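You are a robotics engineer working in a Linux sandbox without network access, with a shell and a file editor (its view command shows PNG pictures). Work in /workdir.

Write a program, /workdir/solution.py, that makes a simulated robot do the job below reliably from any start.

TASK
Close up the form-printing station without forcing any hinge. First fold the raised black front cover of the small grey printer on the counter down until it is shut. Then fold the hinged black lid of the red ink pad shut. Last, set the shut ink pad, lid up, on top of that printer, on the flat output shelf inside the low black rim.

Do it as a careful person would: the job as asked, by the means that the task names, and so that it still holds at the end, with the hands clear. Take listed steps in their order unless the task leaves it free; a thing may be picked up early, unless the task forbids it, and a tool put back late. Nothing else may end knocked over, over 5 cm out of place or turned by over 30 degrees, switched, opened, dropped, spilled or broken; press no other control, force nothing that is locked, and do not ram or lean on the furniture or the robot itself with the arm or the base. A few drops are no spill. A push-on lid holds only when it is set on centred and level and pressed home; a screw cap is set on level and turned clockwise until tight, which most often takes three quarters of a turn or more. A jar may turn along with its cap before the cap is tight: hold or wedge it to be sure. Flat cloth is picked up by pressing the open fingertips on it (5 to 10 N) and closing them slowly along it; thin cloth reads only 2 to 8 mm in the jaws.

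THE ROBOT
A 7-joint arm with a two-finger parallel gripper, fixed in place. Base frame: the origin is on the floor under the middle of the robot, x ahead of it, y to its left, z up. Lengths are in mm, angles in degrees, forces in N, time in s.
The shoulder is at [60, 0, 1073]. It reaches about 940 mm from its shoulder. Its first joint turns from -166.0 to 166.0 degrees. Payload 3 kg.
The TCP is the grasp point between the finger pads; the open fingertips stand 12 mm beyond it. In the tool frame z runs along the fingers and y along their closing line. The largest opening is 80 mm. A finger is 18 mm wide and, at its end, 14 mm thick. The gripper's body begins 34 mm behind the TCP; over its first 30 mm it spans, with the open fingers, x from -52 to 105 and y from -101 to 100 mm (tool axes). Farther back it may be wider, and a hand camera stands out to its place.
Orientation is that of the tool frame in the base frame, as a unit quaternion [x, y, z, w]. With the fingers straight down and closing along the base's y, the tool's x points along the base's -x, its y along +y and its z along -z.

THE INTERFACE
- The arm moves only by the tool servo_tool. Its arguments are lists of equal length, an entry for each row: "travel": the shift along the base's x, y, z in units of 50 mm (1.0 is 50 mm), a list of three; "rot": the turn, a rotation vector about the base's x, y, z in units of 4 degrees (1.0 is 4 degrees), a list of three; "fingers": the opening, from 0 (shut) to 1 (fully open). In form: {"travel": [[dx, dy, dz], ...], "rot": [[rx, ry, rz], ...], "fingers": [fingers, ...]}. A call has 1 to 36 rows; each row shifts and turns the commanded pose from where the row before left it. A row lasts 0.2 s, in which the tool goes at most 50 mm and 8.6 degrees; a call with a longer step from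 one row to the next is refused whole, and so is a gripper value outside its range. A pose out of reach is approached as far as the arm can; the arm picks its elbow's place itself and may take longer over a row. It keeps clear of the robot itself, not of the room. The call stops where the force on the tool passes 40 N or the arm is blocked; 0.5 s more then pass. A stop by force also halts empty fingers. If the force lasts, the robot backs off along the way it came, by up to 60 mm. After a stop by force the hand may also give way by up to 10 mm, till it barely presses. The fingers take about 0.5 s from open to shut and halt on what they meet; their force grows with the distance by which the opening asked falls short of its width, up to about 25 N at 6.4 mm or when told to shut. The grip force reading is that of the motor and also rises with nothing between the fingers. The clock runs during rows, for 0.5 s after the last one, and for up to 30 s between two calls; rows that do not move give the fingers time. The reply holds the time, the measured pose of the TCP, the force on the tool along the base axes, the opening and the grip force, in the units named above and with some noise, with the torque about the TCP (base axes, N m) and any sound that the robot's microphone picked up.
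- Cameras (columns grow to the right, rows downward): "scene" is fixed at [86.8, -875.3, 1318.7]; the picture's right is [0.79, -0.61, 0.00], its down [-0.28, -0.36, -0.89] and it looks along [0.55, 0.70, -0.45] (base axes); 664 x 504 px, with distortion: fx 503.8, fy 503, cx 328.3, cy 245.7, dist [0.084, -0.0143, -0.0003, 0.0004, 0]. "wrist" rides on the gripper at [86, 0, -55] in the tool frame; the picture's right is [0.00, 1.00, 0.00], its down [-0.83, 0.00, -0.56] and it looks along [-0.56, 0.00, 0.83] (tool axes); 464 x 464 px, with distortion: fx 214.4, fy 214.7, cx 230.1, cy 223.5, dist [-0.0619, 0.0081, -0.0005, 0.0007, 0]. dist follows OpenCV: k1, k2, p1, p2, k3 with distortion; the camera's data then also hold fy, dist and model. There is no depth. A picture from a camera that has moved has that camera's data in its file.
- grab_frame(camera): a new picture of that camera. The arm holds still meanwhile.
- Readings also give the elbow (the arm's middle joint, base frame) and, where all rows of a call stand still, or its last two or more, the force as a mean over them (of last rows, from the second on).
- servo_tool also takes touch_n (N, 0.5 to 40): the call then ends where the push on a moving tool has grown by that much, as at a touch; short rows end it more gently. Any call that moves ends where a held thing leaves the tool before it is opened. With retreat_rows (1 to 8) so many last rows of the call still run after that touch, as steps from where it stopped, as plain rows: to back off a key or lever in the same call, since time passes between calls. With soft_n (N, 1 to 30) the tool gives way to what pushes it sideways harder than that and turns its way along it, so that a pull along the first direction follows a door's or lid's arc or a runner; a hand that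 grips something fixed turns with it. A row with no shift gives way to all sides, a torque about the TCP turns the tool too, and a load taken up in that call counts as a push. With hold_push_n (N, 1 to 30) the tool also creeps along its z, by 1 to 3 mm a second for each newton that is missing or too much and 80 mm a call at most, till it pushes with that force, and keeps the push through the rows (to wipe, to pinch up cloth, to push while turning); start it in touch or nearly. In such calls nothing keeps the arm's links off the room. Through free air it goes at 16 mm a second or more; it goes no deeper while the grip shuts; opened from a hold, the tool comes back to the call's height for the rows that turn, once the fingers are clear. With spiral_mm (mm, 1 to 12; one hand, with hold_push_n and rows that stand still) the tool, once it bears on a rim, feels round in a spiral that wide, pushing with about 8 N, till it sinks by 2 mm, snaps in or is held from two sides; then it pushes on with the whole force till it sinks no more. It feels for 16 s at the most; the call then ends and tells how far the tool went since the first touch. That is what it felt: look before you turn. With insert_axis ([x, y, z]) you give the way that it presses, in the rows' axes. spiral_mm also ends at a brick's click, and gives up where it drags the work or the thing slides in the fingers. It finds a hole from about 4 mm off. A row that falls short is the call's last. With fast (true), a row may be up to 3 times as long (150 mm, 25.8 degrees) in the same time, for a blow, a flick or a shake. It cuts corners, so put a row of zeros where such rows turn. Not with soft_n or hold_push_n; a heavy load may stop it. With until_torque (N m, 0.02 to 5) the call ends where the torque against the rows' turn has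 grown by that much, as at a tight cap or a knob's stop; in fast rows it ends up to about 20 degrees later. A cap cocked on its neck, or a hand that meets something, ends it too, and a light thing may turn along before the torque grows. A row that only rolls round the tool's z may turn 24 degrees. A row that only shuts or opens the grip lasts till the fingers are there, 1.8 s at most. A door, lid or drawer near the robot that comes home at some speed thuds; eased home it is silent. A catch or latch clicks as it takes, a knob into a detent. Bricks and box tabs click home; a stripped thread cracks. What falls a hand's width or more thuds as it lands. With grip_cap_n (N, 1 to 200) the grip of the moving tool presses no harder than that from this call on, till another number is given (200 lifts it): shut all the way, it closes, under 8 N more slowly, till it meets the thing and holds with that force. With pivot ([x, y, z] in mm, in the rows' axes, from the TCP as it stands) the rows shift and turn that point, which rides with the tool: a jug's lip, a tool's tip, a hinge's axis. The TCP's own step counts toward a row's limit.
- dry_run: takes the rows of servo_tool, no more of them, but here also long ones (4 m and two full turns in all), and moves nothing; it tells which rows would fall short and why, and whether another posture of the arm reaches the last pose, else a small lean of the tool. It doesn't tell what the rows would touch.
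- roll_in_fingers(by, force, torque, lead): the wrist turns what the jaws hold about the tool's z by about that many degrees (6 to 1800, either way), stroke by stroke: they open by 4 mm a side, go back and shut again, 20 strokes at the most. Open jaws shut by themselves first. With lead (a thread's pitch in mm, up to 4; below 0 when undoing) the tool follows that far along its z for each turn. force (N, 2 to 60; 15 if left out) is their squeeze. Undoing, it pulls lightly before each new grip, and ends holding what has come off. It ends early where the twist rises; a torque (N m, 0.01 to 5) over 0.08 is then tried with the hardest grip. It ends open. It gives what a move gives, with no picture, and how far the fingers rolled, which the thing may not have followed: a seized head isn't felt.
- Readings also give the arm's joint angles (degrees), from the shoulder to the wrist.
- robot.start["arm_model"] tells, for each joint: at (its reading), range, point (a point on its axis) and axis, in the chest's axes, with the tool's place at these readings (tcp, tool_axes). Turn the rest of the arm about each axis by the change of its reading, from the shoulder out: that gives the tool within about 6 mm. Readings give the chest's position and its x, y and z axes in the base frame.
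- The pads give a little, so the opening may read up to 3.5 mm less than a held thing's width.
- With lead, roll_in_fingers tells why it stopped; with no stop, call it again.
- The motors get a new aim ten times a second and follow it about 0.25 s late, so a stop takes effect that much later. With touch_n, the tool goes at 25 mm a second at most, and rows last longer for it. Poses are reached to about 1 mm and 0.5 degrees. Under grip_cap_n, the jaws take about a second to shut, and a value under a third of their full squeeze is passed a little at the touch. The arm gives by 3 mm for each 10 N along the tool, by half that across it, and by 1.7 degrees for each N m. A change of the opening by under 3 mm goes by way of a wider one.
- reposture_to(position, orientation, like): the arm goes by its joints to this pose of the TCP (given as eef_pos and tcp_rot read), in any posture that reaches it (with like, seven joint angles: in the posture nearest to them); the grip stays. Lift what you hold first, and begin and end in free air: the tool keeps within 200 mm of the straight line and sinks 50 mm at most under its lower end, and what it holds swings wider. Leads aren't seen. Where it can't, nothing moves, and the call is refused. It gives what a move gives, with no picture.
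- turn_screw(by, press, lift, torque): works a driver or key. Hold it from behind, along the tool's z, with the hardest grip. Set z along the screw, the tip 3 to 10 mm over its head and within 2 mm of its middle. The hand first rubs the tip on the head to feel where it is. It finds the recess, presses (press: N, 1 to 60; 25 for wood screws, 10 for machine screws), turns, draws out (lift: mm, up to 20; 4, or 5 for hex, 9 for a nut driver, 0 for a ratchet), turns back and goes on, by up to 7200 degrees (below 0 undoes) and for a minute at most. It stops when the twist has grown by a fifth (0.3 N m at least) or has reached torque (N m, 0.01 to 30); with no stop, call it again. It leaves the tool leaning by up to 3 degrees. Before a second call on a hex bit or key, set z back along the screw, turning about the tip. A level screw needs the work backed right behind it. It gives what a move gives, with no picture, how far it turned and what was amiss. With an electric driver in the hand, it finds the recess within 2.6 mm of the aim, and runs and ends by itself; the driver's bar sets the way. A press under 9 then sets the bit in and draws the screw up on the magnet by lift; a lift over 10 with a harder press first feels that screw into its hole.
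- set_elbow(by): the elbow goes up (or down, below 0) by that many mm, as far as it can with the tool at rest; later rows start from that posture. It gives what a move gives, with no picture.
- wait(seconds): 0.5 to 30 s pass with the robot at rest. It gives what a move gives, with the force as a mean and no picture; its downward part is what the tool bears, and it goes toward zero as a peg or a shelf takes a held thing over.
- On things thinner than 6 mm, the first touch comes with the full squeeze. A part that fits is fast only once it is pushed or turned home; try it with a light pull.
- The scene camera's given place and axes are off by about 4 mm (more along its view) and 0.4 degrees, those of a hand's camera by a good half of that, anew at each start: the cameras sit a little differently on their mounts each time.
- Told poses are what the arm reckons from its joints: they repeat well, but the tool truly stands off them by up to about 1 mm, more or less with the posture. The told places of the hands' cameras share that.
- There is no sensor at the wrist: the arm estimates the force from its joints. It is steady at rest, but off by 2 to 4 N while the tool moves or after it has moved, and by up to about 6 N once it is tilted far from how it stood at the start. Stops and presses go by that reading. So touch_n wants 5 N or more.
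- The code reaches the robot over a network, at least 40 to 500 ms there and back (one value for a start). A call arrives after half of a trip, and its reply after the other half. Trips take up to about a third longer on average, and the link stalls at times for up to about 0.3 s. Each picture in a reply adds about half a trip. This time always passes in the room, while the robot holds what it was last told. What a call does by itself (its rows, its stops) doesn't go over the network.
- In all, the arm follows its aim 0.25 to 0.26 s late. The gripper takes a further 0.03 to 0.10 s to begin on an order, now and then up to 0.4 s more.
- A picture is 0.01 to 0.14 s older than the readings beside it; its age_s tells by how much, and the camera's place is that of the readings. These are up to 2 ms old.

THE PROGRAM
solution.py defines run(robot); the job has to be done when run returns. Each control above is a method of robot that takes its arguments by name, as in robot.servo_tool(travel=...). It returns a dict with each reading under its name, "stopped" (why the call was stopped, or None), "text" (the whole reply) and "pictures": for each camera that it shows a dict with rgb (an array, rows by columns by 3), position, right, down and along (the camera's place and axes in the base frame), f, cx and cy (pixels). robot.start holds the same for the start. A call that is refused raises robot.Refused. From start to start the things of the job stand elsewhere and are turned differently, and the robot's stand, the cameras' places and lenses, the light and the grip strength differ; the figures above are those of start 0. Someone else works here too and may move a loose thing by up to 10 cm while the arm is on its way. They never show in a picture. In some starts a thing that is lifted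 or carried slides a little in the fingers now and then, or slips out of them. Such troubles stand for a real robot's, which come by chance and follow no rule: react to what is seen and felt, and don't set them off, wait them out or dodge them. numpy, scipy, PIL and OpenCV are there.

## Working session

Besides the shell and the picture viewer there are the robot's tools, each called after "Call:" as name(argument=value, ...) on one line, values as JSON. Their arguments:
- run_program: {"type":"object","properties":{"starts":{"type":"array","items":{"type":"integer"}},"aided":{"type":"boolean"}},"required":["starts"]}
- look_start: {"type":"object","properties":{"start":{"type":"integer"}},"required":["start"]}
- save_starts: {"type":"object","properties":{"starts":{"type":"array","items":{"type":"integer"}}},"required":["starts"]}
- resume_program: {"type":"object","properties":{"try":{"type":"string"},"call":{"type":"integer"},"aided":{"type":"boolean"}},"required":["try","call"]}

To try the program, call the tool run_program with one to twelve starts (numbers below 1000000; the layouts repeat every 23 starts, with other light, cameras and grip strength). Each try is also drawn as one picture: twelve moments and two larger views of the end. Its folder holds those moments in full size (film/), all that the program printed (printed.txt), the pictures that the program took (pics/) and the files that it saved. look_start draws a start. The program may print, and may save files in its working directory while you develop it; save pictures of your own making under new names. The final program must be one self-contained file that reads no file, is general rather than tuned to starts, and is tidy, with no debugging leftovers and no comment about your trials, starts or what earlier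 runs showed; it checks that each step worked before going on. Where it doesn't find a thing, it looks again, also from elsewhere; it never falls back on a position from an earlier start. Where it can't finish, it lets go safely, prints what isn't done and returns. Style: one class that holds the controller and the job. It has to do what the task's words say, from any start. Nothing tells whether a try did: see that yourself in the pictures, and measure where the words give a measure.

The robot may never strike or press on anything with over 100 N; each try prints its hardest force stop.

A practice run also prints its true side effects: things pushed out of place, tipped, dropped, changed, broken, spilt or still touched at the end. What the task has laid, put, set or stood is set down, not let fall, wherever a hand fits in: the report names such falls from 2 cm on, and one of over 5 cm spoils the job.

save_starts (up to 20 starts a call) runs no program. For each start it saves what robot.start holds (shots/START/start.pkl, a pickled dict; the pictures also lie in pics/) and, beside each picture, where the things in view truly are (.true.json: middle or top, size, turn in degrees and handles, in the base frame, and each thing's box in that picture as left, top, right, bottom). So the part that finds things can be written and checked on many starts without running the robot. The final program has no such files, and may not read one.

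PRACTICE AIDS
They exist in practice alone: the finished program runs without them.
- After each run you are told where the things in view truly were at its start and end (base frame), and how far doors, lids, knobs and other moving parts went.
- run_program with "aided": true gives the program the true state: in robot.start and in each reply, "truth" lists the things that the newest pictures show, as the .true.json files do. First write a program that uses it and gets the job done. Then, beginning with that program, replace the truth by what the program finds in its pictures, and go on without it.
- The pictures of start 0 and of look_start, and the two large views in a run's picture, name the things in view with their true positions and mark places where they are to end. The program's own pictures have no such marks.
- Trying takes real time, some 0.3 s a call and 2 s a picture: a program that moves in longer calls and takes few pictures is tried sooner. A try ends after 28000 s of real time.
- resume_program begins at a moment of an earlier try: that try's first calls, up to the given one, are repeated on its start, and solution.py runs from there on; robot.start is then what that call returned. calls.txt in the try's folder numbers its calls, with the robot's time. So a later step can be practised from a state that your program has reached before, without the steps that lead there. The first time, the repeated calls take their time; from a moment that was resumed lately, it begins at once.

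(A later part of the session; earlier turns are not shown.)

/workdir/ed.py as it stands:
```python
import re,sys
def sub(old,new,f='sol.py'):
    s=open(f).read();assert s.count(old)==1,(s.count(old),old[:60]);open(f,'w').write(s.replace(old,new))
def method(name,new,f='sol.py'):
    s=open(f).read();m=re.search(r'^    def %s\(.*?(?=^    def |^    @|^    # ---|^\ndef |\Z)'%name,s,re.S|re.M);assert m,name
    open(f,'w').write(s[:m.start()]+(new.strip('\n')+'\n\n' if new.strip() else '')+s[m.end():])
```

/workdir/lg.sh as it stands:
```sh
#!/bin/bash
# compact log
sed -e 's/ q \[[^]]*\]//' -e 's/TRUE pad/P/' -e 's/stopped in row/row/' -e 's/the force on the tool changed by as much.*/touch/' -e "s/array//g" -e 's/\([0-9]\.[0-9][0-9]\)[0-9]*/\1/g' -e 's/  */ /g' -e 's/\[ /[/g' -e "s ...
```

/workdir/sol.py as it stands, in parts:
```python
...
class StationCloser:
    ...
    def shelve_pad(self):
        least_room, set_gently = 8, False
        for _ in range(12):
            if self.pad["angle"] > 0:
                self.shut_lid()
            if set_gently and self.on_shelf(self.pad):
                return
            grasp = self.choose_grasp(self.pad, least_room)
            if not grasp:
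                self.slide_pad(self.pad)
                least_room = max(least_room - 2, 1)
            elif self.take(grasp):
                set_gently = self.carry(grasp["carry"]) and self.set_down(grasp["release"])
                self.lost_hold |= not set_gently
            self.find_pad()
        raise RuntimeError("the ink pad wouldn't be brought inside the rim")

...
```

Call:
run_program(starts=[423,19,13,21,6,2], aided=true)

```text
start 423: the program ran to its end; ended at 226 s after 83 calls; force stops 0; side effects: none; picture: runs/046_start423/film.png
truly, at the start (base frame, mm): printer cover middle [340.0, 722.0, 937.0], turned to 80.0 degrees (shut 0.0, open 135.0); ink pad lid middle [341.0, 550.0, 802.0], turned to 105.1 degrees (shut 0.0, open 178.0); ink pad middle [390.0, 533.0, 766.0], turned 71.0 degrees; printer output shelf top [205.0, 856.0, 931.0], turned -45.0 degrees; copy key middle [-290.0, 728.0, 986.0], slid to -0.0 (shut 0.0, open 2.0)
truly, at the end (base frame, mm): printer cover middle [320.0, 743.0, 871.0], turned to -0.0 degrees (shut 0.0, open 135.0); ink pad lid middle [177.0, 814.0, 945.0], turned to -0.0 degrees (shut 0.0, open 178.0); ink pad middle [177.0, 814.0, 937.0], turned 45.0 degrees; printer output shelf top [205.0, 856.0, 931.0], turned -45.0 degrees; form printer middle [284.0, 795.0, 857.0], turned -45.0 degrees; print key middle [318.0, 997.0, 932.0], slid to -0.0 (shut 0.0, open 2.0); form printer plug middle [303.0, 1103.0, 1060.0], turned -45.0 degrees; paper guide middle [305.0, 648.0, 813.0], slid to 0.0 (shut 0.0, open 34.0); printer power switch middle [248.0, 581.0, 789.0], turned to -12.0 degrees (shut -12.0, open 12.0); form printer cord middle [287.0, 1082.0, 859.0]; wad of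 forms middle [588.0, 641.0, 1014.0], turned -45.0 degrees; top sheet of the pile middle [594.0, 646.0, 1030.0], its own corners [[419.0, 662.0, 1005.0], [598.0, 472.0, 1056.0], [768.0, 630.0, 1058.0], [588.0, 823.0, 1027.0]], 100% lying open; wad of forms middle [601.0, 653.0, 999.0], turned -45.0 degrees
truly, parts that move: printer cover turns from 0 (shut) to 135 (open) degrees: 80 at the start, -0 to 80 on the way, -0 at the end; ink pad lid turns from 0 (shut) to 178 (open) degrees: 105.1 at the start, -0 to 105.1 on the way, -0 at the end; copy key slides from 0 (shut) to 2 (open) mm: -0 at the start, -0 to -0 on the way, -0 at the end; printer power switch turns from -12 (shut) to 12 (open) degrees: -12 at the start, -12 to -12 on the way, -12 at the end; paper guide slides from 0 (shut) to 34 (open) mm: 0 at the start, 0 to 0 on the way, 0 at the end; print key slides from 0 (shut) to 2 (open) mm: -0 at the start, -0 to -0 on the way, -0 at the end; copier lid turns from 0 (shut) to 80 (open) degrees: -0 at the start, -0 to -0 on the way, -0 at the end
Done: the cover and the ink pad are shut, and the pad lies on the output shelf.
The pad left the fingers on the way and looks alike either way up: check that its lid is on top.

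start 19: the program ran to its end; ended at 257 s after 87 calls; force stops 0; side effects: none; picture: runs/046_start19/film.png
truly, at the start (base frame, mm): printer cover middle [341.0, 722.0, 937.0], turned to 80.0 degrees (shut 0.0, open 135.0); ink pad lid middle [394.0, 513.0, 802.0], turned to 105.1 degrees (shut 0.0, open 178.0); ink pad middle [371.0, 559.0, 766.0], turned -154.0 degrees; printer output shelf top [205.0, 856.0, 931.0], turned -45.0 degrees; copy key middle [-290.0, 728.0, 986.0], slid to -0.0 (shut 0.0, open 2.0)
truly, at the end (base frame, mm): printer cover middle [320.0, 743.0, 871.0], turned to -0.0 degrees (shut 0.0, open 135.0); ink pad lid middle [176.0, 816.0, 945.0], turned to -0.0 degrees (shut 0.0, open 178.0); ink pad middle [176.0, 816.0, 937.0], turned 45.0 degrees; printer output shelf top [205.0, 856.0, 931.0], turned -45.0 degrees; form printer middle [284.0, 795.0, 857.0], turned -45.0 degrees; print key middle [318.0, 997.0, 932.0], slid to -0.0 (shut 0.0, open 2.0); form printer plug middle [303.0, 1102.0, 1060.0], turned -45.0 degrees; paper guide middle [305.0, 648.0, 813.0], slid to 0.0 (shut 0.0, open 34.0); printer power switch middle [248.0, 581.0, 789.0], turned to -12.0 degrees (shut -12.0, open 12.0); form printer cord middle [288.0, 1082.0, 859.0]; wad of forms middle [589.0, 640.0, 1014.0], turned -45.0 degrees; top sheet of the pile middle [594.0, 646.0, 1030.0], its own corners [[420.0, 662.0, 1005.0], [599.0, 472.0, 1056.0], [768.0, 629.0, 1058.0], [588.0, 822.0, 1027.0]], 100% lying open; wad of forms middle [601.0, 653.0, 999.0], turned -45.0 degrees
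truly, parts that move: printer cover turns from 0 (shut) to 135 (open) degrees: 80 at the start, -0 to 80 on the way, -0 at the end; ink pad lid turns from 0 (shut) to 178 (open) degrees: 105.1 at the start, -0 to 105.1 on the way, -0 at the end; copy key slides from 0 (shut) to 2 (open) mm: -0 at the start, -0 to -0 on the way, -0 at the end; paper guide slides from 0 (shut) to 34 (open) mm: 0 at the start, 0 to 0 on the way, 0 at the end; printer power switch turns from -12 (shut) to 12 (open) degrees: -12 at the start, -12 to -12 on the way, -12 at the end; print key slides from 0 (shut) to 2 (open) mm: -0 at the start, -0 to -0 on the way, -0 at the end; copier lid turns from 0 (shut) to 80 (open) degrees: -0 at the start, -0 to -0 on the way, -0 at the end
Done: the cover and the ink pad are shut, and the pad lies on the output shelf.
The pad left the fingers on the way and looks alike either way up: check that its lid is on top.

start 13: the program ran to its end; ended at 205 s after 62 calls; force stops 0; side effects: none; picture: runs/046_start13/film.png
truly, at the start (base frame, mm): printer cover middle [752.0, 170.0, 937.0], turned to 80.0 degrees (shut 0.0, open 135.0); ink pad lid middle [650.0, -29.0, 802.0], turned to 105.1 degrees (shut 0.0, open 178.0); ink pad middle [640.0, 22.0, 766.0], turned -169.0 degrees; printer output shelf top [750.0, 360.0, 931.0], turned -90.0 degrees; printer power switch middle [586.0, 135.0, 789.0], turned to -12.0 degrees (shut -12.0, open 12.0)
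truly, at the end (base frame, mm): printer cover middle [752.0, 198.0, 871.0], turned to -0.0 degrees (shut 0.0, open 135.0); ink pad lid middle [724.0, 352.0, 945.0], turned to -0.0 degrees (shut 0.0, open 178.0); ink pad middle [724.0, 352.0, 937.0], turned -1.0 degrees; printer output shelf top [750.0, 360.0, 931.0], turned -90.0 degrees; form printer middle [763.0, 261.0, 857.0], turned -90.0 degrees; print key middle [930.0, 380.0, 932.0], slid to -0.0 (shut 0.0, open 2.0); form printer plug middle [994.0, 465.0, 1060.0], turned -90.0 degrees; paper guide middle [674.0, 142.0, 813.0], slid to 0.0 (shut 0.0, open 34.0); printer power switch middle [586.0, 135.0, 789.0], turned to -12.0 degrees (shut -12.0, open 12.0); form printer cord middle [969.0, 461.0, 859.0]; wad of forms middle [869.0, -64.0, 1014.0], turned -90.0 degrees; top sheet of the pile middle [877.0, -64.0, 1030.0], its own corners [[765.0, 71.0, 1005.0], [757.0, -190.0, 1056.0], [988.0, -198.0, 1058.0], [997.0, 66.0, 1027.0]], 100% lying open; wad of forms middle [886.0, -64.0, 999.0], turned -90.0 degrees
truly, parts that move: printer cover turns from 0 (shut) to 135 (open) degrees: 80 at the start, -0 to 80 on the way, -0 at the end; ink pad lid turns from 0 (shut) to 178 (open) degrees: 105.1 at the start, -0 to 105.1 on the way, -0 at the end; printer power switch turns from -12 (shut) to 12 (open) degrees: -12 at the start, -12 to -12 on the way, -12 at the end; print key slides from 0 (shut) to 2 (open) mm: -0 at the start, -0 to -0 on the way, -0 at the end; paper guide slides from 0 (shut) to 34 (open) mm: 0 at the start, 0 to 0 on the way, 0 at the end
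Done: the cover and the ink pad are shut, and the pad lies on the output shelf.

start 21: the program ran to its end; ended at 146 s after 40 calls; force stops 0; side effects: none; picture: runs/046_start21/film.png
truly, at the start (base frame, mm): printer cover middle [802.0, 270.0, 937.0], turned to 80.0 degrees (shut 0.0, open 135.0); ink pad lid middle [620.0, 120.0, 802.0], turned to 105.1 degrees (shut 0.0, open 178.0); ink pad middle [672.0, 120.0, 766.0], turned 90.0 degrees; printer output shelf top [800.0, 460.0, 931.0], turned -90.0 degrees
truly, at the end (base frame, mm): printer cover middle [802.0, 298.0, 871.0], turned to -0.0 degrees (shut 0.0, open 135.0); ink pad lid middle [755.0, 452.0, 945.0], turned to -0.0 degrees (shut 0.0, open 178.0); ink pad middle [755.0, 452.0, 937.0], turned 0.0 degrees; printer output shelf top [800.0, 460.0, 931.0], turned -90.0 degrees; form printer middle [813.0, 361.0, 857.0], turned -90.0 degrees; paper guide middle [724.0, 243.0, 813.0], slid to 0.0 (shut 0.0, open 34.0); printer power switch middle [636.0, 235.0, 789.0], turned to -12.0 degrees (shut -12.0, open 12.0); print key middle [980.0, 480.0, 932.0], slid to -0.0 (shut 0.0, open 2.0); form printer plug middle [1044.0, 565.0, 1060.0], turned -90.0 degrees; copier lid middle [634.0, 880.0, 1005.0], turned to -0.0 degrees (shut 0.0, open 80.0); form printer cord middle [1019.0, 562.0, 859.0]
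truly, parts that move: printer cover turns from 0 (shut) to 135 (open) degrees: 80 at the start, -0 to 80 on the way, -0 at the end; ink pad lid turns from 0 (shut) to 178 (open) degrees: 105.1 at the start, -0 to 105.1 on the way, -0 at the end; paper guide slides from 0 (shut) to 34 (open) mm: 0 at the start, 0 to 0 on the way, 0 at the end; printer power switch turns from -12 (shut) to 12 (open) degrees: -12 at the start, -12 to -12 on the way, -12 at the end; print key slides from 0 (shut) to 2 (open) mm: -0 at the start, -0 to -0 on the way, -0 at the end; copier lid turns from 0 (shut) to 80 (open) degrees: -0 at the start, -0 to -0 on the way, -0 at the end; copy key slides from 0 (shut) to 2 (open) mm: -0 at the start, -0 to -0 on the way, -0 at the end
Done: the cover and the ink pad are shut, and the pad lies on the output shelf.

start 6: the program ran to its end; ended at 155 s after 52 calls; force stops 0; side effects: none; picture: runs/046_start6/film.png
truly, at the start (base frame, mm): printer cover middle [752.0, 270.0, 937.0], turned to 80.0 degrees (shut 0.0, open 135.0); ink pad lid middle [625.0, 19.0, 802.0], turned to 105.1 degrees (shut 0.0, open 178.0); ink pad middle [628.0, 71.0, 766.0], turned 177.0 degrees; printer output shelf top [750.0, 460.0, 931.0], turned -90.0 degrees; printer power switch middle [586.0, 235.0, 789.0], turned to -12.0 degrees (shut -12.0, open 12.0); paper guide middle [674.0, 242.0, 813.0], slid to 0.0 (shut 0.0, open 34.0); top sheet of the pile middle [877.0, 36.0, 1030.0], its own corners [[765.0, 171.0, 1005.0], [757.0, -90.0, 1056.0], [988.0, -98.0, 1058.0], [997.0, 166.0, 1027.0]], 100% lying open; wad of forms middle [869.0, 37.0, 1014.0], turned -90.0 degrees; fish skin crisp middle [625.0, -20.0,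 798.0], turned -153.0 degrees; fish skin crisp middle [656.0, -4.0, 797.0], turned -155.0 degrees; fish skin crisp middle [643.0, -19.0, 790.0], turned -162.0 degrees; fish skin crisp middle [656.0, -35.0, 802.0], turned -172.0 degrees; wad of forms middle [886.0, 37.0, 999.0], turned -90.0 degrees; fish skin crisp middle [605.0, -31.0, 781.0], turned -141.0 degrees; fish skin crisp middle [628.0, -41.0, 789.0], turned -172.0 degrees; wad of forms middle [882.0, 39.0, 986.0], turned -90.0 degrees
truly, at the end (base frame, mm): printer cover middle [752.0, 298.0, 871.0], turned to -0.0 degrees (shut 0.0, open 135.0); ink pad lid middle [750.0, 453.0, 945.0], turned to -0.0 degrees (shut 0.0, open 178.0); ink pad middle [750.0, 453.0, 937.0], turned 0.0 degrees; printer output shelf top [750.0, 460.0, 931.0], turned -90.0 degrees; form printer middle [763.0, 361.0, 857.0], turned -90.0 degrees; paper guide middle [674.0, 243.0, 813.0], slid to 0.0 (shut 0.0, open 34.0); printer power switch middle [586.0, 235.0, 789.0], turned to -12.0 degrees (shut -12.0, open 12.0); print key middle [930.0, 480.0, 932.0], slid to -0.0 (shut 0.0, open 2.0); copy key middle [310.0, 720.0, 986.0], slid to -0.0 (shut 0.0, open 2.0); form printer plug middle [994.0, 565.0, 1060.0], turned -90.0 degrees
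truly, parts that move: printer cover turns from 0 (shut) to 135 (open) degrees: 80 at the start, -0 to 80 on the way, -0 at the end; ink pad lid turns from 0 (shut) to 178 (open) degrees: 105.1 at the start, -0 to 105.1 on the way, -0 at the end; printer power switch turns from -12 (shut) to 12 (open) degrees: -12 at the start, -12 to -12 on the way, -12 at the end; paper guide slides from 0 (shut) to 34 (open) mm: 0 at the start, 0 to 0 on the way, 0 at the end; print key slides from 0 (shut) to 2 (open) mm: -0 at the start, -0 to -0 on the way, -0 at the end; copy key slides from 0 (shut) to 2 (open) mm: -0 at the start, -0 to -0 on the way, -0 at the end
Done: the cover and the ink pad are shut, and the pad lies on the output shelf.

start 2: the program ran to its end; ended at 197 s after 58 calls; force stops 0; side effects: none; picture: runs/046_start2/film.png
truly, at the start (base frame, mm): printer cover middle [320.0, -802.0, 937.0], turned to 80.0 degrees (shut 0.0, open 135.0); ink pad lid middle [125.0, -733.0, 802.0], turned to 105.1 degrees (shut 0.0, open 178.0); ink pad middle [173.0, -713.0, 766.0], turned 113.0 degrees; printer output shelf top [510.0, -800.0, 931.0], turned -180.0 degrees; copy key middle [770.0, -360.0, 986.0], slid to -0.0 (shut 0.0, open 2.0)
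truly, at the end (base frame, mm): printer cover middle [348.0, -802.0, 871.0], turned to -0.0 degrees (shut 0.0, open 135.0); ink pad lid middle [501.0, -752.0, 945.0], turned to -0.0 degrees (shut 0.0, open 178.0); ink pad middle [501.0, -752.0, 937.0], turned -90.0 degrees; printer output shelf top [510.0, -800.0, 931.0], turned 180.0 degrees; form printer middle [411.0, -813.0, 857.0], turned 180.0 degrees; paper guide middle [293.0, -724.0, 813.0], slid to 0.0 (shut 0.0, open 34.0); printer power switch middle [285.0, -636.0, 789.0], turned to -12.0 degrees (shut -12.0, open 12.0); print key middle [530.0, -980.0, 932.0], slid to -0.0 (shut 0.0, open 2.0); copy key middle [770.0, -360.0, 986.0], slid to -0.0 (shut 0.0, open 2.0); form printer plug middle [615.0, -1044.0, 1060.0], turned 180.0 degrees; copier lid middle [930.0, -634.0, 1005.0], turned to -0.0 degrees (shut 0.0, open 80.0); form printer cord middle [612.0, -1019.0, 859.0]
truly, parts that move: printer cover turns from 0 (shut) to 135 (open) degrees: 80 at the start, -0 to 80 on the way, -0 at the end; ink pad lid turns from 0 (shut) to 178 (open) degrees: 105.1 at the start, -0 to 105.1 on the way, -0 at the end; copy key slides from 0 (shut) to 2 (open) mm: -0 at the start, -0 to -0 on the way, -0 at the end; paper guide slides from 0 (shut) to 34 (open) mm: 0 at the start, 0 to 0 on the way, 0 at the end; printer power switch turns from -12 (shut) to 12 (open) degrees: -12 at the start, -12 to -12 on the way, -12 at the end; print key slides from 0 (shut) to 2 (open) mm: -0 at the start, -0 to -0 on the way, -0 at the end; copier lid turns from 0 (shut) to 80 (open) degrees: -0 at the start, -0 to -0 on the way, -0 at the end
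Done: the cover and the ink pad are shut, and the pad lies on the output shelf.
```

```bash
cd /workdir && grep -H "^wrist" runs/046*/log.txt | sed 's/runs.046_//; s/.log.txt//; s/  */ /g' | cut -c1-170; ./lg.sh 046_start423 170 | tail -52;  grep -H "HEARD" runs/046*/log.txt | sed 's/.*046_\([a-z0-9]*\).*\(t[0-9.]* n\).*HEARD/\1 \2/' | cut -c1-150
```

```text
start13:wrist [ -10.3 6.9 12.9 156. 9.8 -15.8 -188.1] [ 0. -8. 2.8 135. 0.3 50. -188.4] [ 201.5 -197.1 1030.2] 50.0 53.0 None
start13:wrist [ -1.5 6.9 -11.4 159.1 144.5 53.9 -40.7] [-12. -8.1 -1.2 135.1 0. 49.8 -40.7] [ 336.4 -209.8 1029.9] 67.1 72.0 None
start13:wrist [ -69.7 16.2 54.2 150.2 -40.6 -8.1 -189.3] [ -15.1 -8.1 -0.2 135.2 0.1 49.8 -189.2] [ 354.5 -214.7 1030. ] 149.4 152.3 None
start19:wrist [ 62.2 20.1 20.6 139.8 -115.8 59.7 26.5] [ 79.2 -8.1 3.4 135. 0.5 49.9 26.1] [ 66.1 -316.1 1030.6] 56.0 60.2 None
start19:wrist [ 27.2 14.2 17.4 136. -89.8 -6. -121.9] [ 41.6 -8.2 2.4 135.2 0.5 49.9 -122.1] [ 374.7 -214.1 1030.6] 151.1 154.6 None
start2:wrist [-29.9 33. -46.2 117.6 -0.4 21.5 -94.9] [-70.2 -8. -0.7 135.1 0.1 49.7 -95. ] [ 154.2 -332.7 1029.8] 52.5 55.6 None
start21:wrist [ 88.2 27.8 -55.1 142.5 -117.2 35.2 44. ] [ 32.9 -8. 0.7 134.9 -0.2 50.1 44.1] [ 53. -329.9 1030.6] 50.8 55.3 None
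start423:wrist [ 24. -18.3 70.9 99.8 17.3 86.5 92.8] [103.4 -8.1 5. 135.1 1.3 49.9 92.1] [ -70.9 -486.9 1030.2] 9.9 13.0 None
start423:wrist [125.5 21.6 -61.7 140.9 -29.6 4.2 -94.7] [ 65.9 -8.1 -0.4 135.1 -0.4 50. -94.5] [ 194.9 -245.4 1030.2] 46.3 49.0 None
start6:wrist [ 83.8 20.4 -69. 146.7 -28.6 -1.2 -99.8] [ 15.6 -8. 0.1 135.1 -0.1 49.8 -99.7] [ 192.6 -217.7 1029.9] 41.0 44.0 None
start6:wrist [ 3.2 4.9 22.3 151.3 -115.6 44.1 50.1] [ 19.9 -8.2 5.5 135.1 1.1 50. 49.4] [ 113.8 -247.6 1030.1] 50.2 54.1 None
 t107.7 n5 {touch_n: 8} at [228.9 -110.2 791.9] F [0.4 2.1 0. ] gap 70.0 P [229.2 -110.4 766. ] yaw 115 tilt 0 lid -0.0 cov -0.0 
 t110.1 n13 {touch_n: 5} at [229.1 -110.4 787.7] F [-1.3 1.4 -0.6] gap 70.0 P [229.2 -110.4 766. ] yaw 115 tilt 0 lid -0.0 cov -0.0 STOP row 9: touch
 t120.5 n45 {hold_push_n: 7, insert_axis: [0, 0, -1]} at [228.2 -115.4 787.6] F [1.3 2.8 7.1] gap 70.0 P [229.2 -108.9 766. ] yaw 4 tilt 0 lid -0.0 cov -0.0 
 t121.8 n3 at [228.5 -117.2 819.6] F [-0.4 2.4 -1.1] gap 70.0 P [228.5 -109.7 766. ] yaw 4 tilt 0 lid -0.0 cov -0.0 
 t126.1 n16 at [278.7 -160.1 915.3] F [-0.4 2. -1.9] gap 70.0 P [228.5 -109.7 766. ] yaw 4 tilt 0 lid -0.0 cov -0.0 
spot_pad {foot: ([228.3, -109.8, 760. ]), yaw: 3.96, angle: 0, share: 1.0} P [228.5 -109.7 766. ] yaw 4 tilt 0 lid -0.0 cov -0.0
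grasp (90, 4) (([0. , 0. , 15.6]), ([0.5, 0. , -0.9]), ([0.9, 0. , 0.5]), ([-127. , 0. , 946.6]), ([0. , 0.9, 0.5]), 14.3, 45) 0.4 s
 t128.9 n1 at [278.7 -160.1 915.2] F [-0.2 2.2 -1.8] gap 80.0 P [228.5 -109.7 766. ] yaw 4 tilt 0 lid -0.0 cov -0.0 
 t138.0 n36 at [206.3 -111.8 813.7] F [0.3 1. 0.2] gap 80.0 P [228.5 -109.7 766. ] yaw 4 tilt 0 lid -0.0 cov -0.0 
stayed True {foot: ([229.2, -109.2, 760. ]), yaw: 3.87, angle: 0, share: 0.95} P [228.5 -109.7 766. ] yaw 4 tilt 0 lid -0.0 cov -0.0
 t139.4 n2 at [216.5 -109.3 797.4] F [0.4 2. 0.3] gap 80.0 P [228.5 -109.7 766. ] yaw 4 tilt 0 lid -0.0 cov -0.0 
 t141.9 n9 {touch_n: 7} at [229. -109.4 776.2] F [-0.1 1.7 -0.4] gap 80.0 P [228.5 -109.7 766. ] yaw 4 tilt 0 lid -0.0 cov -0.0 
 t143.5 n1 at [228.9 -109.4 776.3] F [-0. 1.1 -0.5] gap 71.8 P [228.5 -109.7 766. ] yaw 4 tilt 0 lid -0.0 cov -0.0 
 t149.0 n45 at [229.5 -109.6 961.9] F [-0.4 1.8 -0.5] gap 0.0 P [226.3 -107.5 766. ] yaw 79 tilt 0 lid -0.0 cov -0.0 STOP row 24: the held thing left the tool; the comman
 t151.0 n5 at [223. -193.2 905.3] F [-0.3 1.8 -0.2] gap 0.0 P [226.3 -107.5 766. ] yaw 79 tilt 0 lid -0.0 cov -0.0 
spot_pad {foot: ([225.6, -107.8, 760. ]), yaw: 78.73, angle: 0, share: 0.95} P [226.3 -107.5 766. ] yaw 79 tilt 0 lid -0.0 cov -0.0
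grasp (90, 4) None 0.0 s
 t153.5 n1 at [222.9 -193.1 905.4] F [-0.6 1.5 -0.1] gap 69.8 P [226.3 -107.5 766. ] yaw 79 tilt 0 lid -0.0 cov -0.0 
 t157.8 n17 at [224.6 -107.3 812.8] F [0.3 2.1 0.5] gap 69.8 P [181. -69.4 766. ] yaw 77 tilt 0 lid -0.0 cov -0.0 
stayed False {foot: ([217.1, -102.4, 760. ]), yaw: 89.21, angle: 0, share: 0.09} P [181. -69.4 766. ] yaw 77 tilt 0 lid -0.0 cov -0.0
 t161.3 n11 at [165.5 -161.4 916.2] F [-0.9 2.1 -2. ] gap 69.8 P [181. -69.4 766. ] yaw 77 tilt 0 lid -0.0 cov -0.0 
spot_pad {foot: ([181.3, -70.2, 760. ]), yaw: 77.32, angle: 0, share: 0.86} P [181. -69.4 766. ] yaw 77 tilt 0 lid -0.0 cov -0.0
grasp (90, 2) None 0.1 s
grasp (-90, 2) None 0.1 s
plan None 0.0 s
plan None 0.0 s
 t168.0 n1 at [165.4 -161.5 916.1] F [-0.6 2.8 -1.2] gap 0.0 P [181. -69.4 766. ] yaw 77 tilt 0 lid -0.0 cov -0.0 
 t172.8 n19 at [164.7 -89.3 817. ] F [0.7 0.8 0.3] gap 0.0 P [181. -69.4 766. ] yaw 77 tilt 0 lid -0.0 cov -0.0 
stayed True {foot: ([177.5, -70.8, 760. ]), yaw: 76.70, angle: 0, share: 0.82} P [181. -69.4 766. ] yaw 77 tilt 0 lid -0.0 cov -0.0
 t174.9 n5 {touch_n: 8} at [165.2 -89.3 795.6] F [0.6 1. 0.7] gap 0.0 P [181. -69.4 766. ] yaw 77 tilt 0 lid -0.0 cov -0.0 
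 t177.6 n13 {touch_n: 5} at [165.1 -89.2 791.1] F [0.6 2.3 2.8] gap 0.0 P [181. -69.4 766. ] yaw 77 tilt 0 lid -0.0 cov -0.0 STOP row 11: touch
 t180.8 n12 {hold_push_n: 7, insert_axis: [0, 0, -1]} at [212.5 -133. 789.8] F [-2.2 3.7 7.3] gap 0.0 P [229.2 -113.2 766. ] yaw 77 tilt 0 lid -0.0 cov -0.0 
 t182.2 n3 at [213.3 -134.3 821.8] F [-1. 1.1 0.4] gap 0.0 P [229.2 -113.2 766. ] yaw 77 tilt 0 lid -0.0 cov -0.0 
 t186.4 n16 at [165.2 -160.4 915.9] F [1.3 3.4 -0.2] gap 0.0 P [229.2 -113.2 766. ] yaw 77 tilt 0 lid -0.0 cov -0.0 
spot_pad {foot: ([228.4, -112.8, 760. ]), yaw: 76.99, angle: 0, share: 0.9} P [229.2 -113.2 766. ] yaw 77 tilt 0 lid -0.0 cov -0.0
grasp (90, 1) (([0. , 0. , 14.8]), ([0.3, -0. , -1. ]), ([-1. , 0. , -0.3]), ([-127. , -48. , 945.8]), ([-0. , -1. , -0.3]), 1.1, 35) 0.3 s
 t189.1 n1 at [165.3 -160.5 915.8] F [1.3 3.7 0.2] gap 80.0 P [229.2 -113.2 766. ] yaw 77 tilt 0 lid -0.0 cov -0.0 
 t194.3 n21 at [226.5 -125.8 818. ] F [-0.4 1.3 -0.1] gap 80.0 P [229.2 -113.2 766. ] yaw 77 tilt 0 lid -0.0 cov -0.0 
stayed True {foot: ([229.2, -112.7, 760. ]), yaw: 76.99, angle: 0, share: 1.0} P [229.2 -113.2 766. ] yaw 77 tilt 0 lid -0.0 cov -0.0
 t195.7 n2 at [227.3 -118.4 800.2] F [-0.1 0.6 1. ] gap 80.0 P [229.2 -113.2 766. ] yaw 77 tilt 0 lid -0.0 cov -0.0 
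 t198.3 n9 {touch_n: 7} at [229.2 -113.2 774.8] F [1.4 1.6 -0.5] gap 80.0 P [229.2 -113.2 766. ] yaw 77 tilt 0 lid -0.0 cov -0.0 
 t199.9 n1 at [229.1 -113.3 774.8] F [1.2 2.2 -0.2] gap 71.8 P [229.2 -113.2 766. ] yaw 77 tilt 0 lid -0.0 cov -0.0 
 t208.4 n35 at [-126.1 -48.1 960.6] F [-0.6 1.7 1. ] gap 71.8 P [-126.6 -47.8 941. ] yaw 90 tilt 6 lid 5.6 cov -0.0 
 t211.8 n21 {touch_n: 5, grip_cap_n: 8} at [-126.4 -48.6 953.1] F [0.8 1.7 -0.5] gap 71.9 P [-125.9 -48.5 937. ] yaw 90 tilt 0 lid -0.0 cov -0.0 STOP row 14: touch
 t213.4 n1 at [-126.4 -48.6 953.1] F [1.5 2.1 -0.7] gap 80.0 P [-125.9 -48.5 937. ] yaw 90 tilt 0 lid -0.0 cov -0.0 
 t215.6 n7 {grip_cap_n: 200} at [-126.4 -48.1 1003. ] F [-0.2 1.2 -0.5] gap 80.0 P [-125.9 -48.5 937. ] yaw 90 tilt 0 lid -0.0 cov -0.0 
 t217.3 n1 at [-126.4 -48.1 1002.8] F [0.7 1.7 -1.1] gap 0.0 P [-125.9 -48.5 937. ] yaw 90 tilt 0 lid -0.0 cov -0.0 
 t219.7 n8 {touch_n: 8} at [-126.2 -48. 964.1] F [0.9 2.1 -0.5] gap 0.0 P [-125.9 -48.5 937. ] yaw 90 tilt 0 lid -0.0 cov -0.0 
 t222.5 n13 {touch_n: 5} at [-126.3 -48.1 960.5] F [1.5 2.1 0. ] gap 0.0 P [-125.9 -48.5 937. ] yaw 90 tilt 0 lid -0.0 cov -0.0 STOP row 11: touch
 t223.9 n3 at [-126.4 -48. 995.3] F [-0.1 3. -2.2] gap 0.0 P [-125.9 -48.5 937. ] yaw 90 tilt 0 lid -0.0 cov -0.0 
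 t225.9 n5 at [-95.2 -63.8 1109.3] F [1.2 0.9 -2. ] gap 0.0 P [-125.9 -48.5 937. ] yaw 90 tilt 0 lid -0.0 cov -0.0 
spot_pad {foot: ([-126.1, -48.4, 931. ]), yaw: 90.20, angle: 0, share: 0.81} P [-125.9 -48.5 937. ] yaw 90 tilt 0 lid -0.0 cov -0.0
start13 t44.1 n thud STOP stopped in row 18: the force on the tool changed by as much as was asked; the commanded po
start13 t99.0 n thud STOP stopped in row 24: the force on the tool changed by as much as was asked; the commanded po
start19 t45.6 n thud STOP stopped in row 23: the force on the tool changed by as much as was asked; the commanded po
start19 t88.9 n thud STOP stopped in row 21: the force on the tool changed by as much as was asked; the commanded po
start2 t93.4 n thud STOP stopped in row 22: the force on the tool changed by as much as was asked; the commanded po
start2 t180.4 n thud STOP stopped in row 12: the force on the tool changed by as much as was asked; the commanded po
start21 t39.7 n thud STOP stopped in row 18: the force on the tool changed by as much as was asked; the commanded po
start21 t83.2 n thud STOP stopped in row 24: the force on the tool changed by as much as was asked; the commanded po
start423 t79.9 n thud STOP stopped in row 19: the force on the tool changed by as much as was asked; the commanded po
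start6 t36.1 n thud STOP stopped in row 14: the force on the tool changed by as much as was asked; the commanded po
start6 t81.6 n thud STOP stopped in row 15: the force on the tool changed by as much as was asked; the commanded po
```

```bash
cd /workdir && ./lg.sh 046_start13 190 | sed -n '8,16p;28,42p'; ./lg.sh 046_start2 190 | tail -12; ./lg.sh 046_start19 170 | tail -40
```

```text
plan {room: 14} 1.0 s
 t27.9 n16 at [34.5 -109.2 1035.5] F [-0.7 -0.1 1.3] gap 0.0 P [203.1 -109.3 766. ] yaw -79 tilt 0 lid 105.1 cov 80.0 
 t30.3 n7 {touch_n: 8} at [34.8 -110.1 1005.7] F [-0.7 -0.3 2.1] gap 0.0 P [203.1 -109.3 766. ] yaw -79 tilt 0 lid 105.1 cov 80.0 
 t39.7 n38 {touch_n: 9} at [50.2 -114.1 874.7] F [0.9 -0.2 -0.1] gap 0.0 P [203.1 -109.3 766. ] yaw -79 tilt 0 lid 105.1 cov 2.9 
 t44.1 n28 {touch_n: 5} at [46.4 -114. 872.8] F [2.4 -1. 0.1] gap 0.0 P [203.1 -109.3 766. ] yaw -79 tilt 0 lid 105.1 cov -0.0 HEARD thud STOP row 18: touch
 t45.9 n4 at [78.1 -124.9 904.1] F [0.5 0.6 -0.2] gap 0.0 P [203.1 -109.3 766. ] yaw -79 tilt 0 lid 105.1 cov -0.0 
fold True shut pose [46.4 -114.1 872.9]
 t50.0 n14 at [222.9 -192.4 908. ] F [-0.5 -0.1 -1.1] gap 0.0 P [203.1 -109.3 766. ] yaw -79 tilt 0 lid 105.1 cov -0.0 
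wrist [-10.3 6.9 12.9 156. 9.8 -15.8 -188.1] [0. -8. 2.8 135. 0.3 50. -188.4] [201.5 -197.1 1030.2] 50.0 53.0 None
 t101.0 n5 at [188.3 -111.9 838.4] F [0.4 1. -0.4] gap 0.0 P [199.1 -109.3 766. ] yaw -78 tilt 0 lid -0.0 cov -0.0 
fold True shut pose [182.4 -112.7 790.9]
 t105.6 n17 at [165.7 -161.4 916.8] F [-0.9 -0.5 -0.4] gap 0.0 P [199.1 -109.3 766. ] yaw -78 tilt 0 lid -0.0 cov -0.0 
spot_pad {foot: ([199.5, -110.1, 760. ]), yaw: 102.20, angle: 0, share: 0.85} P [199.1 -109.3 766. ] yaw -78 tilt 0 lid -0.0 cov -0.0
grasp (90, 8) None 0.1 s
plan None 0.0 s
plan None 0.0 s
 t113.3 n9 at [188.2 -113.3 813. ] F [-1.6 0. 0.2] gap 0.0 P [199.1 -109.3 766. ] yaw -78 tilt 0 lid -0.0 cov -0.0 
stayed True {foot: ([200.3, -110.2, 760. ]), yaw: 283.06, angle: 0, share: 0.52} P [199.1 -109.3 766. ] yaw -78 tilt 0 lid -0.0 cov -0.0
 t116.0 n5 {touch_n: 8} at [187. -113.2 791.8] F [-0.6 1.3 0.4] gap 0.0 P [199.1 -109.3 766. ] yaw -78 tilt 0 lid -0.0 cov -0.0 
 t119.0 n13 {touch_n: 5} at [187.1 -112.3 787.2] F [-0.5 -0.1 0.1] gap 0.0 P [199.1 -109.3 766. ] yaw -78 tilt 0 lid -0.0 cov -0.0 STOP row 11: touch
 t121.2 n6 {hold_push_n: 7, insert_axis: [0, 0, -1]} at [217.3 -116.7 787. ] F [-2.3 1.1 6.2] gap 0.0 P [225.1 -112.4 766. ] yaw -77 tilt 0 lid -0.0 cov -0.0 
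 t122.8 n3 at [217.8 -117.6 820.5] F [0.1 0.3 -0.8] gap 0.0 P [225.1 -112.4 766. ] yaw -77 tilt 0 lid -0.0 cov -0.0 
 t125.4 n7 at [165.4 -161.4 915.5] F [2.1 -0.3 -0.1] gap 0.0 P [225.1 -112.4 766. ] yaw -77 tilt 0 lid -0.0 cov -0.0 
spot_pad {foot: ([224.8, -112.3, 760. ]), yaw: 102.89, angle: 0, share: 0.87} P [225.1 -112.4 766. ] yaw -77 tilt 0 lid -0.0 cov -0.0
 t164.5 n9 {touch_n: 7} at [227.9 -106.2 775.8] F [1.4 1.3 0.6] gap 79.9 P [228.3 -107.2 766. ] yaw 9 tilt 0 lid -0.0 cov -0.0 
 t166.3 n1 at [227.8 -106.2 775.9] F [1.7 0.4 4.1] gap 71.5 P [228.3 -106.2 766. ] yaw 9 tilt 0 lid -0.0 cov -0.0 
 t177.2 n43 at [-126.4 -49.3 961.1] F [0.3 1.5 -0.8] gap 71.5 P [-126.9 -48.7 940. ] yaw 90 tilt 5 lid 4.7 cov -0.0 
 t180.4 n21 {touch_n: 5, grip_cap_n: 8} at [-127.3 -48.8 954.2] F [-0.5 1.3 1.1] gap 72.0 P [-126.9 -47.7 937. ] yaw 90 tilt 0 lid -0.0 cov -0.0 HEARD thud STOP row 12: touch
 t182.2 n1 at [-127.3 -48.7 954.3] F [-0.2 1. 0.4] gap 79.9 P [-126.9 -47.7 937. ] yaw 90 tilt 0 lid -0.0 cov -0.0 
 t184.7 n7 {grip_cap_n: 200} at [-126.9 -48.9 1004.4] F [0. -0.1 0.4] gap 79.9 P [-126.9 -47.7 937. ] yaw 90 tilt 0 lid -0.0 cov -0.0 
 t186.8 n1 at [-126.8 -48.9 1004.2] F [-0. 0.2 1.8] gap 0.0 P [-126.9 -47.7 937. ] yaw 90 tilt 0 lid -0.0 cov -0.0 
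 t189.5 n8 {touch_n: 8} at [-126.8 -48.8 965.2] F [2.1 0.5 2.3] gap 0.0 P [-126.9 -47.7 937. ] yaw 90 tilt 0 lid -0.0 cov -0.0 
 t192.3 n13 {touch_n: 5} at [-126.6 -48.9 961.9] F [1.4 -0.7 1.2] gap 0.0 P [-126.9 -47.7 937. ] yaw 90 tilt 0 lid -0.0 cov -0.0 STOP row 10: touch
 t194.0 n3 at [-126.8 -48.7 997.2] F [-0.2 1.7 -0.8] gap 0.0 P [-126.9 -47.7 937. ] yaw 90 tilt 0 lid -0.0 cov -0.0 
 t196.6 n6 at [-127.1 -166.3 1044.9] F [0.1 1. 0.3] gap 0.0 P [-126.9 -47.7 937. ] yaw 90 tilt 0 lid -0.0 cov -0.0 
spot_pad {foot: ([-127.7, -46. , 931. ]), yaw: 89.95, angle: 0, share: 1.0} P [-126.9 -47.7 937. ] yaw 90 tilt 0 lid -0.0 cov -0.0
 t179.1 n44 at [-122.1 -0.8 963. ] F [-1.6 1.1 0.7] gap 0.0 P [-66.1 -6.9 937. ] yaw 87 tilt 0 lid -0.0 cov -0.0 STOP row 22: the held thing left the tool; the commanded 
 t181.9 n8 at [-94.5 -174.2 1041.1] F [-1.4 -0.3 -1. ] gap 0.0 P [-66.1 -6.9 937. ] yaw 87 tilt 0 lid -0.0 cov -0.0 
spot_pad {foot: ([-67.3, -5.6, 931. ]), yaw: 87.32, angle: 0, share: 1.0} P [-66.1 -6.9 937. ] yaw 87 tilt 0 lid -0.0 cov -0.0
grasp (450.0, 4) (([0. , 0. , 14.8]), ([0.3, -0. , -1. ]), ([-1. , 0. , -0.3]), ([-127. , -48. , 945.8]), ([-0. , -1. , -0.3]), 27.6, 8) 0.2 s
 t185.4 n1 at [-94.6 -174.1 1041.1] F [-1.3 -0.1 -0.9] gap 80.0 P [-66.1 -6.9 937. ] yaw 87 tilt 0 lid -0.0 cov -0.0 
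 t192.2 n28 at [-68.5 -18. 990.2] F [0.5 0.2 -0.2] gap 80.0 P [-66.1 -6.9 937. ] yaw 87 tilt 0 lid -0.0 cov -0.0 
stayed True {foot: ([-66.9, -7.2, 931. ]), yaw: 447.24, angle: 0, share: 1.0} P [-66.1 -6.9 937. ] yaw 87 tilt 0 lid -0.0 cov -0.0
 t194.2 n2 at [-66.1 -13.5 970.7] F [-1.1 0.2 -1.6] gap 80.0 P [-66.1 -6.9 937. ] yaw 87 tilt 0 lid -0.0 cov -0.0 
 t196.9 n9 {touch_n: 7} at [-68. -6.8 945.5] F [-0.2 0.2 0.3] gap 80.0 P [-66.1 -6.9 937. ] yaw 87 tilt 0 lid -0.0 cov -0.0 
 t198.8 n1 at [-68. -6.8 945.8] F [-0. 0.3 0.2] gap 71.8 P [-67.5 -6.9 937. ] yaw 87 tilt 0 lid -0.0 cov -0.0 
 t200.9 n8 at [-95.9 -26.6 974.9] F [-1.8 -1.1 -0.9] gap 0.0 P [-66.1 -6.9 937. ] yaw 87 tilt 0 lid -0.0 cov -0.0 STOP row 7: the held thing left the tool; the commanded 
 t203.3 n6 at [-92.5 -61.8 1109.7] F [-1.1 0.2 -0.3] gap 0.0 P [-66.1 -6.9 937. ] yaw 87 tilt 0 lid -0.0 cov -0.0 
spot_pad {foot: ([-66.1, -7.8, 931. ]), yaw: 86.83, angle: 0, share: 1.0} P [-66.1 -6.9 937. ] yaw 87 tilt 0 lid -0.0 cov -0.0
grasp (450.0, 4) (([0. , 0. , 14.8]), ([0.3, -0. , -1. ]), ([-1. , 0. , -0.3]), ([-127. , -48. , 945.8]), ([-0. , -1. , -0.3]), 28.4, 8) 0.1 s
 t206.6 n1 at [-92.6 -61.7 1109.7] F [-1.3 0.4 -0.2] gap 80.0 P [-66.1 -6.9 937. ] yaw 87 tilt 0 lid -0.0 cov -0.0 
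 t208.9 n6 at [-66.4 -19.7 989.5] F [-1.3 0.1 -0.9] gap 80.0 P [-66.1 -6.9 937. ] yaw 87 tilt 0 lid -0.0 cov -0.0 
stayed True {foot: ([-65.8, -6.4, 931. ]), yaw: 446.71, angle: 0, share: 1.0} P [-66.1 -6.9 937. ] yaw 87 tilt 0 lid -0.0 cov -0.0
 t210.9 n2 at [-66.7 -13.4 970.7] F [-0.9 -1.1 0. ] gap 80.0 P [-66.1 -6.9 937. ] yaw 87 tilt 0 lid -0.0 cov -0.0 
 t213.7 n9 {touch_n: 7} at [-65.4 -5.9 945.3] F [-0.6 0.5 0.9] gap 80.0 P [-66.1 -6.9 937. ] yaw 87 tilt 0 lid -0.0 cov -0.0 
 t215.5 n1 at [-65.1 -5.9 945.4] F [0.2 -0.2 0.2] gap 71.8 P [-64.6 -6.9 937. ] yaw 87 tilt 0 lid -0.0 cov -0.0 
 t218.5 n8 at [-127.7 -48.2 961. ] F [-1.1 0.5 0.2] gap 0.0 P [-102.1 -31.7 937. ] yaw 88 tilt 0 lid -0.0 cov -0.0 STOP row 10: the held thing left the tool; the commande
 t221.2 n7 at [-94.3 -63.8 1109.1] F [0.9 0.6 -1.4] gap 0.0 P [-102.1 -31.7 937. ] yaw 88 tilt 0 lid -0.0 cov -0.0 
spot_pad {foot: ([-102.1, -33. , 931. ]), yaw: 88.19, angle: 0, share: 0.95} P [-102.1 -31.7 937. ] yaw 88 tilt 0 lid -0.0 cov -0.0
grasp (450.0, 4) (([0. , 0. , 14.8]), ([0.3, -0. , -1. ]), ([-1. , 0. , -0.3]), ([-127. , -48. , 945.8]), ([-0. , -1. , -0.3]), 18.7, 7) 0.1 s
 t224.4 n1 at [-94.3 -63.8 1109. ] F [0.7 0.6 -1.3] gap 80.0 P [-102.1 -31.7 937. ] yaw 88 tilt 0 lid -0.0 cov -0.0 
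 t226.8 n6 at [-102.5 -44.8 989.5] F [-0.8 1.3 -1.6] gap 80.0 P [-102.1 -31.7 937. ] yaw 88 tilt 0 lid -0.0 cov -0.0 
stayed True {foot: ([-102.7, -31.6, 931. ]), yaw: 448.27, angle: 0, share: 1.0} P [-102.1 -31.7 937. ] yaw 88 tilt 0 lid -0.0 cov -0.0
 t228.8 n2 at [-102.8 -38.5 971. ] F [-1.2 -0.2 0. ] gap 80.0 P [-102.1 -31.7 937. ] yaw 88 tilt 0 lid -0.0 cov -0.0 
 t231.6 n9 {touch_n: 7} at [-102.8 -32.4 945.7] F [0.5 0.4 0.9] gap 80.0 P [-102.1 -31.7 937. ] yaw 88 tilt 0 lid -0.0 cov -0.0 
 t233.3 n1 at [-102.7 -32.4 945.9] F [-0.6 0.9 0.7] gap 71.8 P [-102.1 -31.7 937. ] yaw 88 tilt 0 lid -0.0 cov -0.0 
 t235.9 n7 at [-127.6 -47.3 960.7] F [-0.6 -0. -1.4] gap 71.8 P [-126.9 -46.5 951. ] yaw 90 tilt 0 lid 0.0 cov -0.0 
 t240.7 n21 {touch_n: 5, grip_cap_n: 8} at [-127.9 -47.6 945.9] F [0.1 -0.1 0.1] gap 71.8 P [-127.6 -47.2 937. ] yaw 90 tilt 0 lid -0.0 cov -0.0 STOP row 20: touch
 t242.4 n1 at [-127.9 -47.4 945.9] F [-0.2 0.8 0. ] gap 80.0 P [-127.6 -47.2 937. ] yaw 90 tilt 0 lid -0.0 cov -0.0 
 t244.8 n7 {grip_cap_n: 200} at [-127.6 -48.4 995.1] F [-0.5 1.5 -0.1] gap 80.0 P [-127.6 -47.2 937. ] yaw 90 tilt 0 lid -0.0 cov -0.0 
 t246.8 n1 at [-127.5 -48.3 995.1] F [-0.4 1.1 -0.1] gap 0.0 P [-127.6 -47.2 937. ] yaw 90 tilt 0 lid -0.0 cov -0.0 
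 t249.2 n7 {touch_n: 8} at [-127.5 -47.6 965.6] F [-1.6 0.3 0.3] gap 0.0 P [-127.6 -47.2 937. ] yaw 90 tilt 0 lid -0.0 cov -0.0 
 t252.4 n13 {touch_n: 5} at [-127.4 -47.5 961. ] F [-0.6 0.9 0.6] gap 0.0 P [-127.6 -47.2 937. ] yaw 90 tilt 0 lid -0.0 cov -0.0 STOP row 12: touch
 t254.0 n3 at [-127.6 -47.4 996.2] F [-0.2 0.2 0.2] gap 0.0 P [-127.6 -47.2 937. ] yaw 90 tilt 0 lid -0.0 cov -0.0 
 t256.2 n5 at [-95.1 -64.3 1108.9] F [0.1 0.2 -0.2] gap 0.0 P [-127.6 -47.2 937. ] yaw 90 tilt 0 lid -0.0 cov -0.0 
spot_pad {foot: ([-127.6, -48.3, 931. ]), yaw: 89.96, angle: 0, share: 0.86} P [-127.6 -47.2 937. ] yaw 90 tilt 0 lid -0.0 cov -0.0
```

```bash
cd /workdir && python3 - <<'E'
from ed import *
sub("for _ in range(12):","for _ in range(18):")
sub("""                self.lost_hold |= not set_gently
""","""                self.lost_hold |= not set_gently
                least_room = 8
""")
E
sed -n '/def shelve_pad/,/raise Runtime/p' sol.py; awk 'length>120' sol.py; cp sol.py sol_v9.py; cp sol.py solution.py
```

```text
    def shelve_pad(self):
        least_room, set_gently = 8, False
        for _ in range(18):
            if self.pad["angle"] > 0:
                self.shut_lid()
            if set_gently and self.on_shelf(self.pad):
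                return
            grasp = self.choose_grasp(self.pad, least_room)
            if not grasp:
                self.slide_pad(self.pad)
                least_room = max(least_room - 2, 1)
            elif self.take(grasp):
                set_gently = self.carry(grasp["carry"]) and self.set_down(grasp["release"])
                self.lost_hold |= not set_gently
                least_room = 8
            self.find_pad()
        raise RuntimeError("the ink pad wouldn't be brought inside the rim")
```

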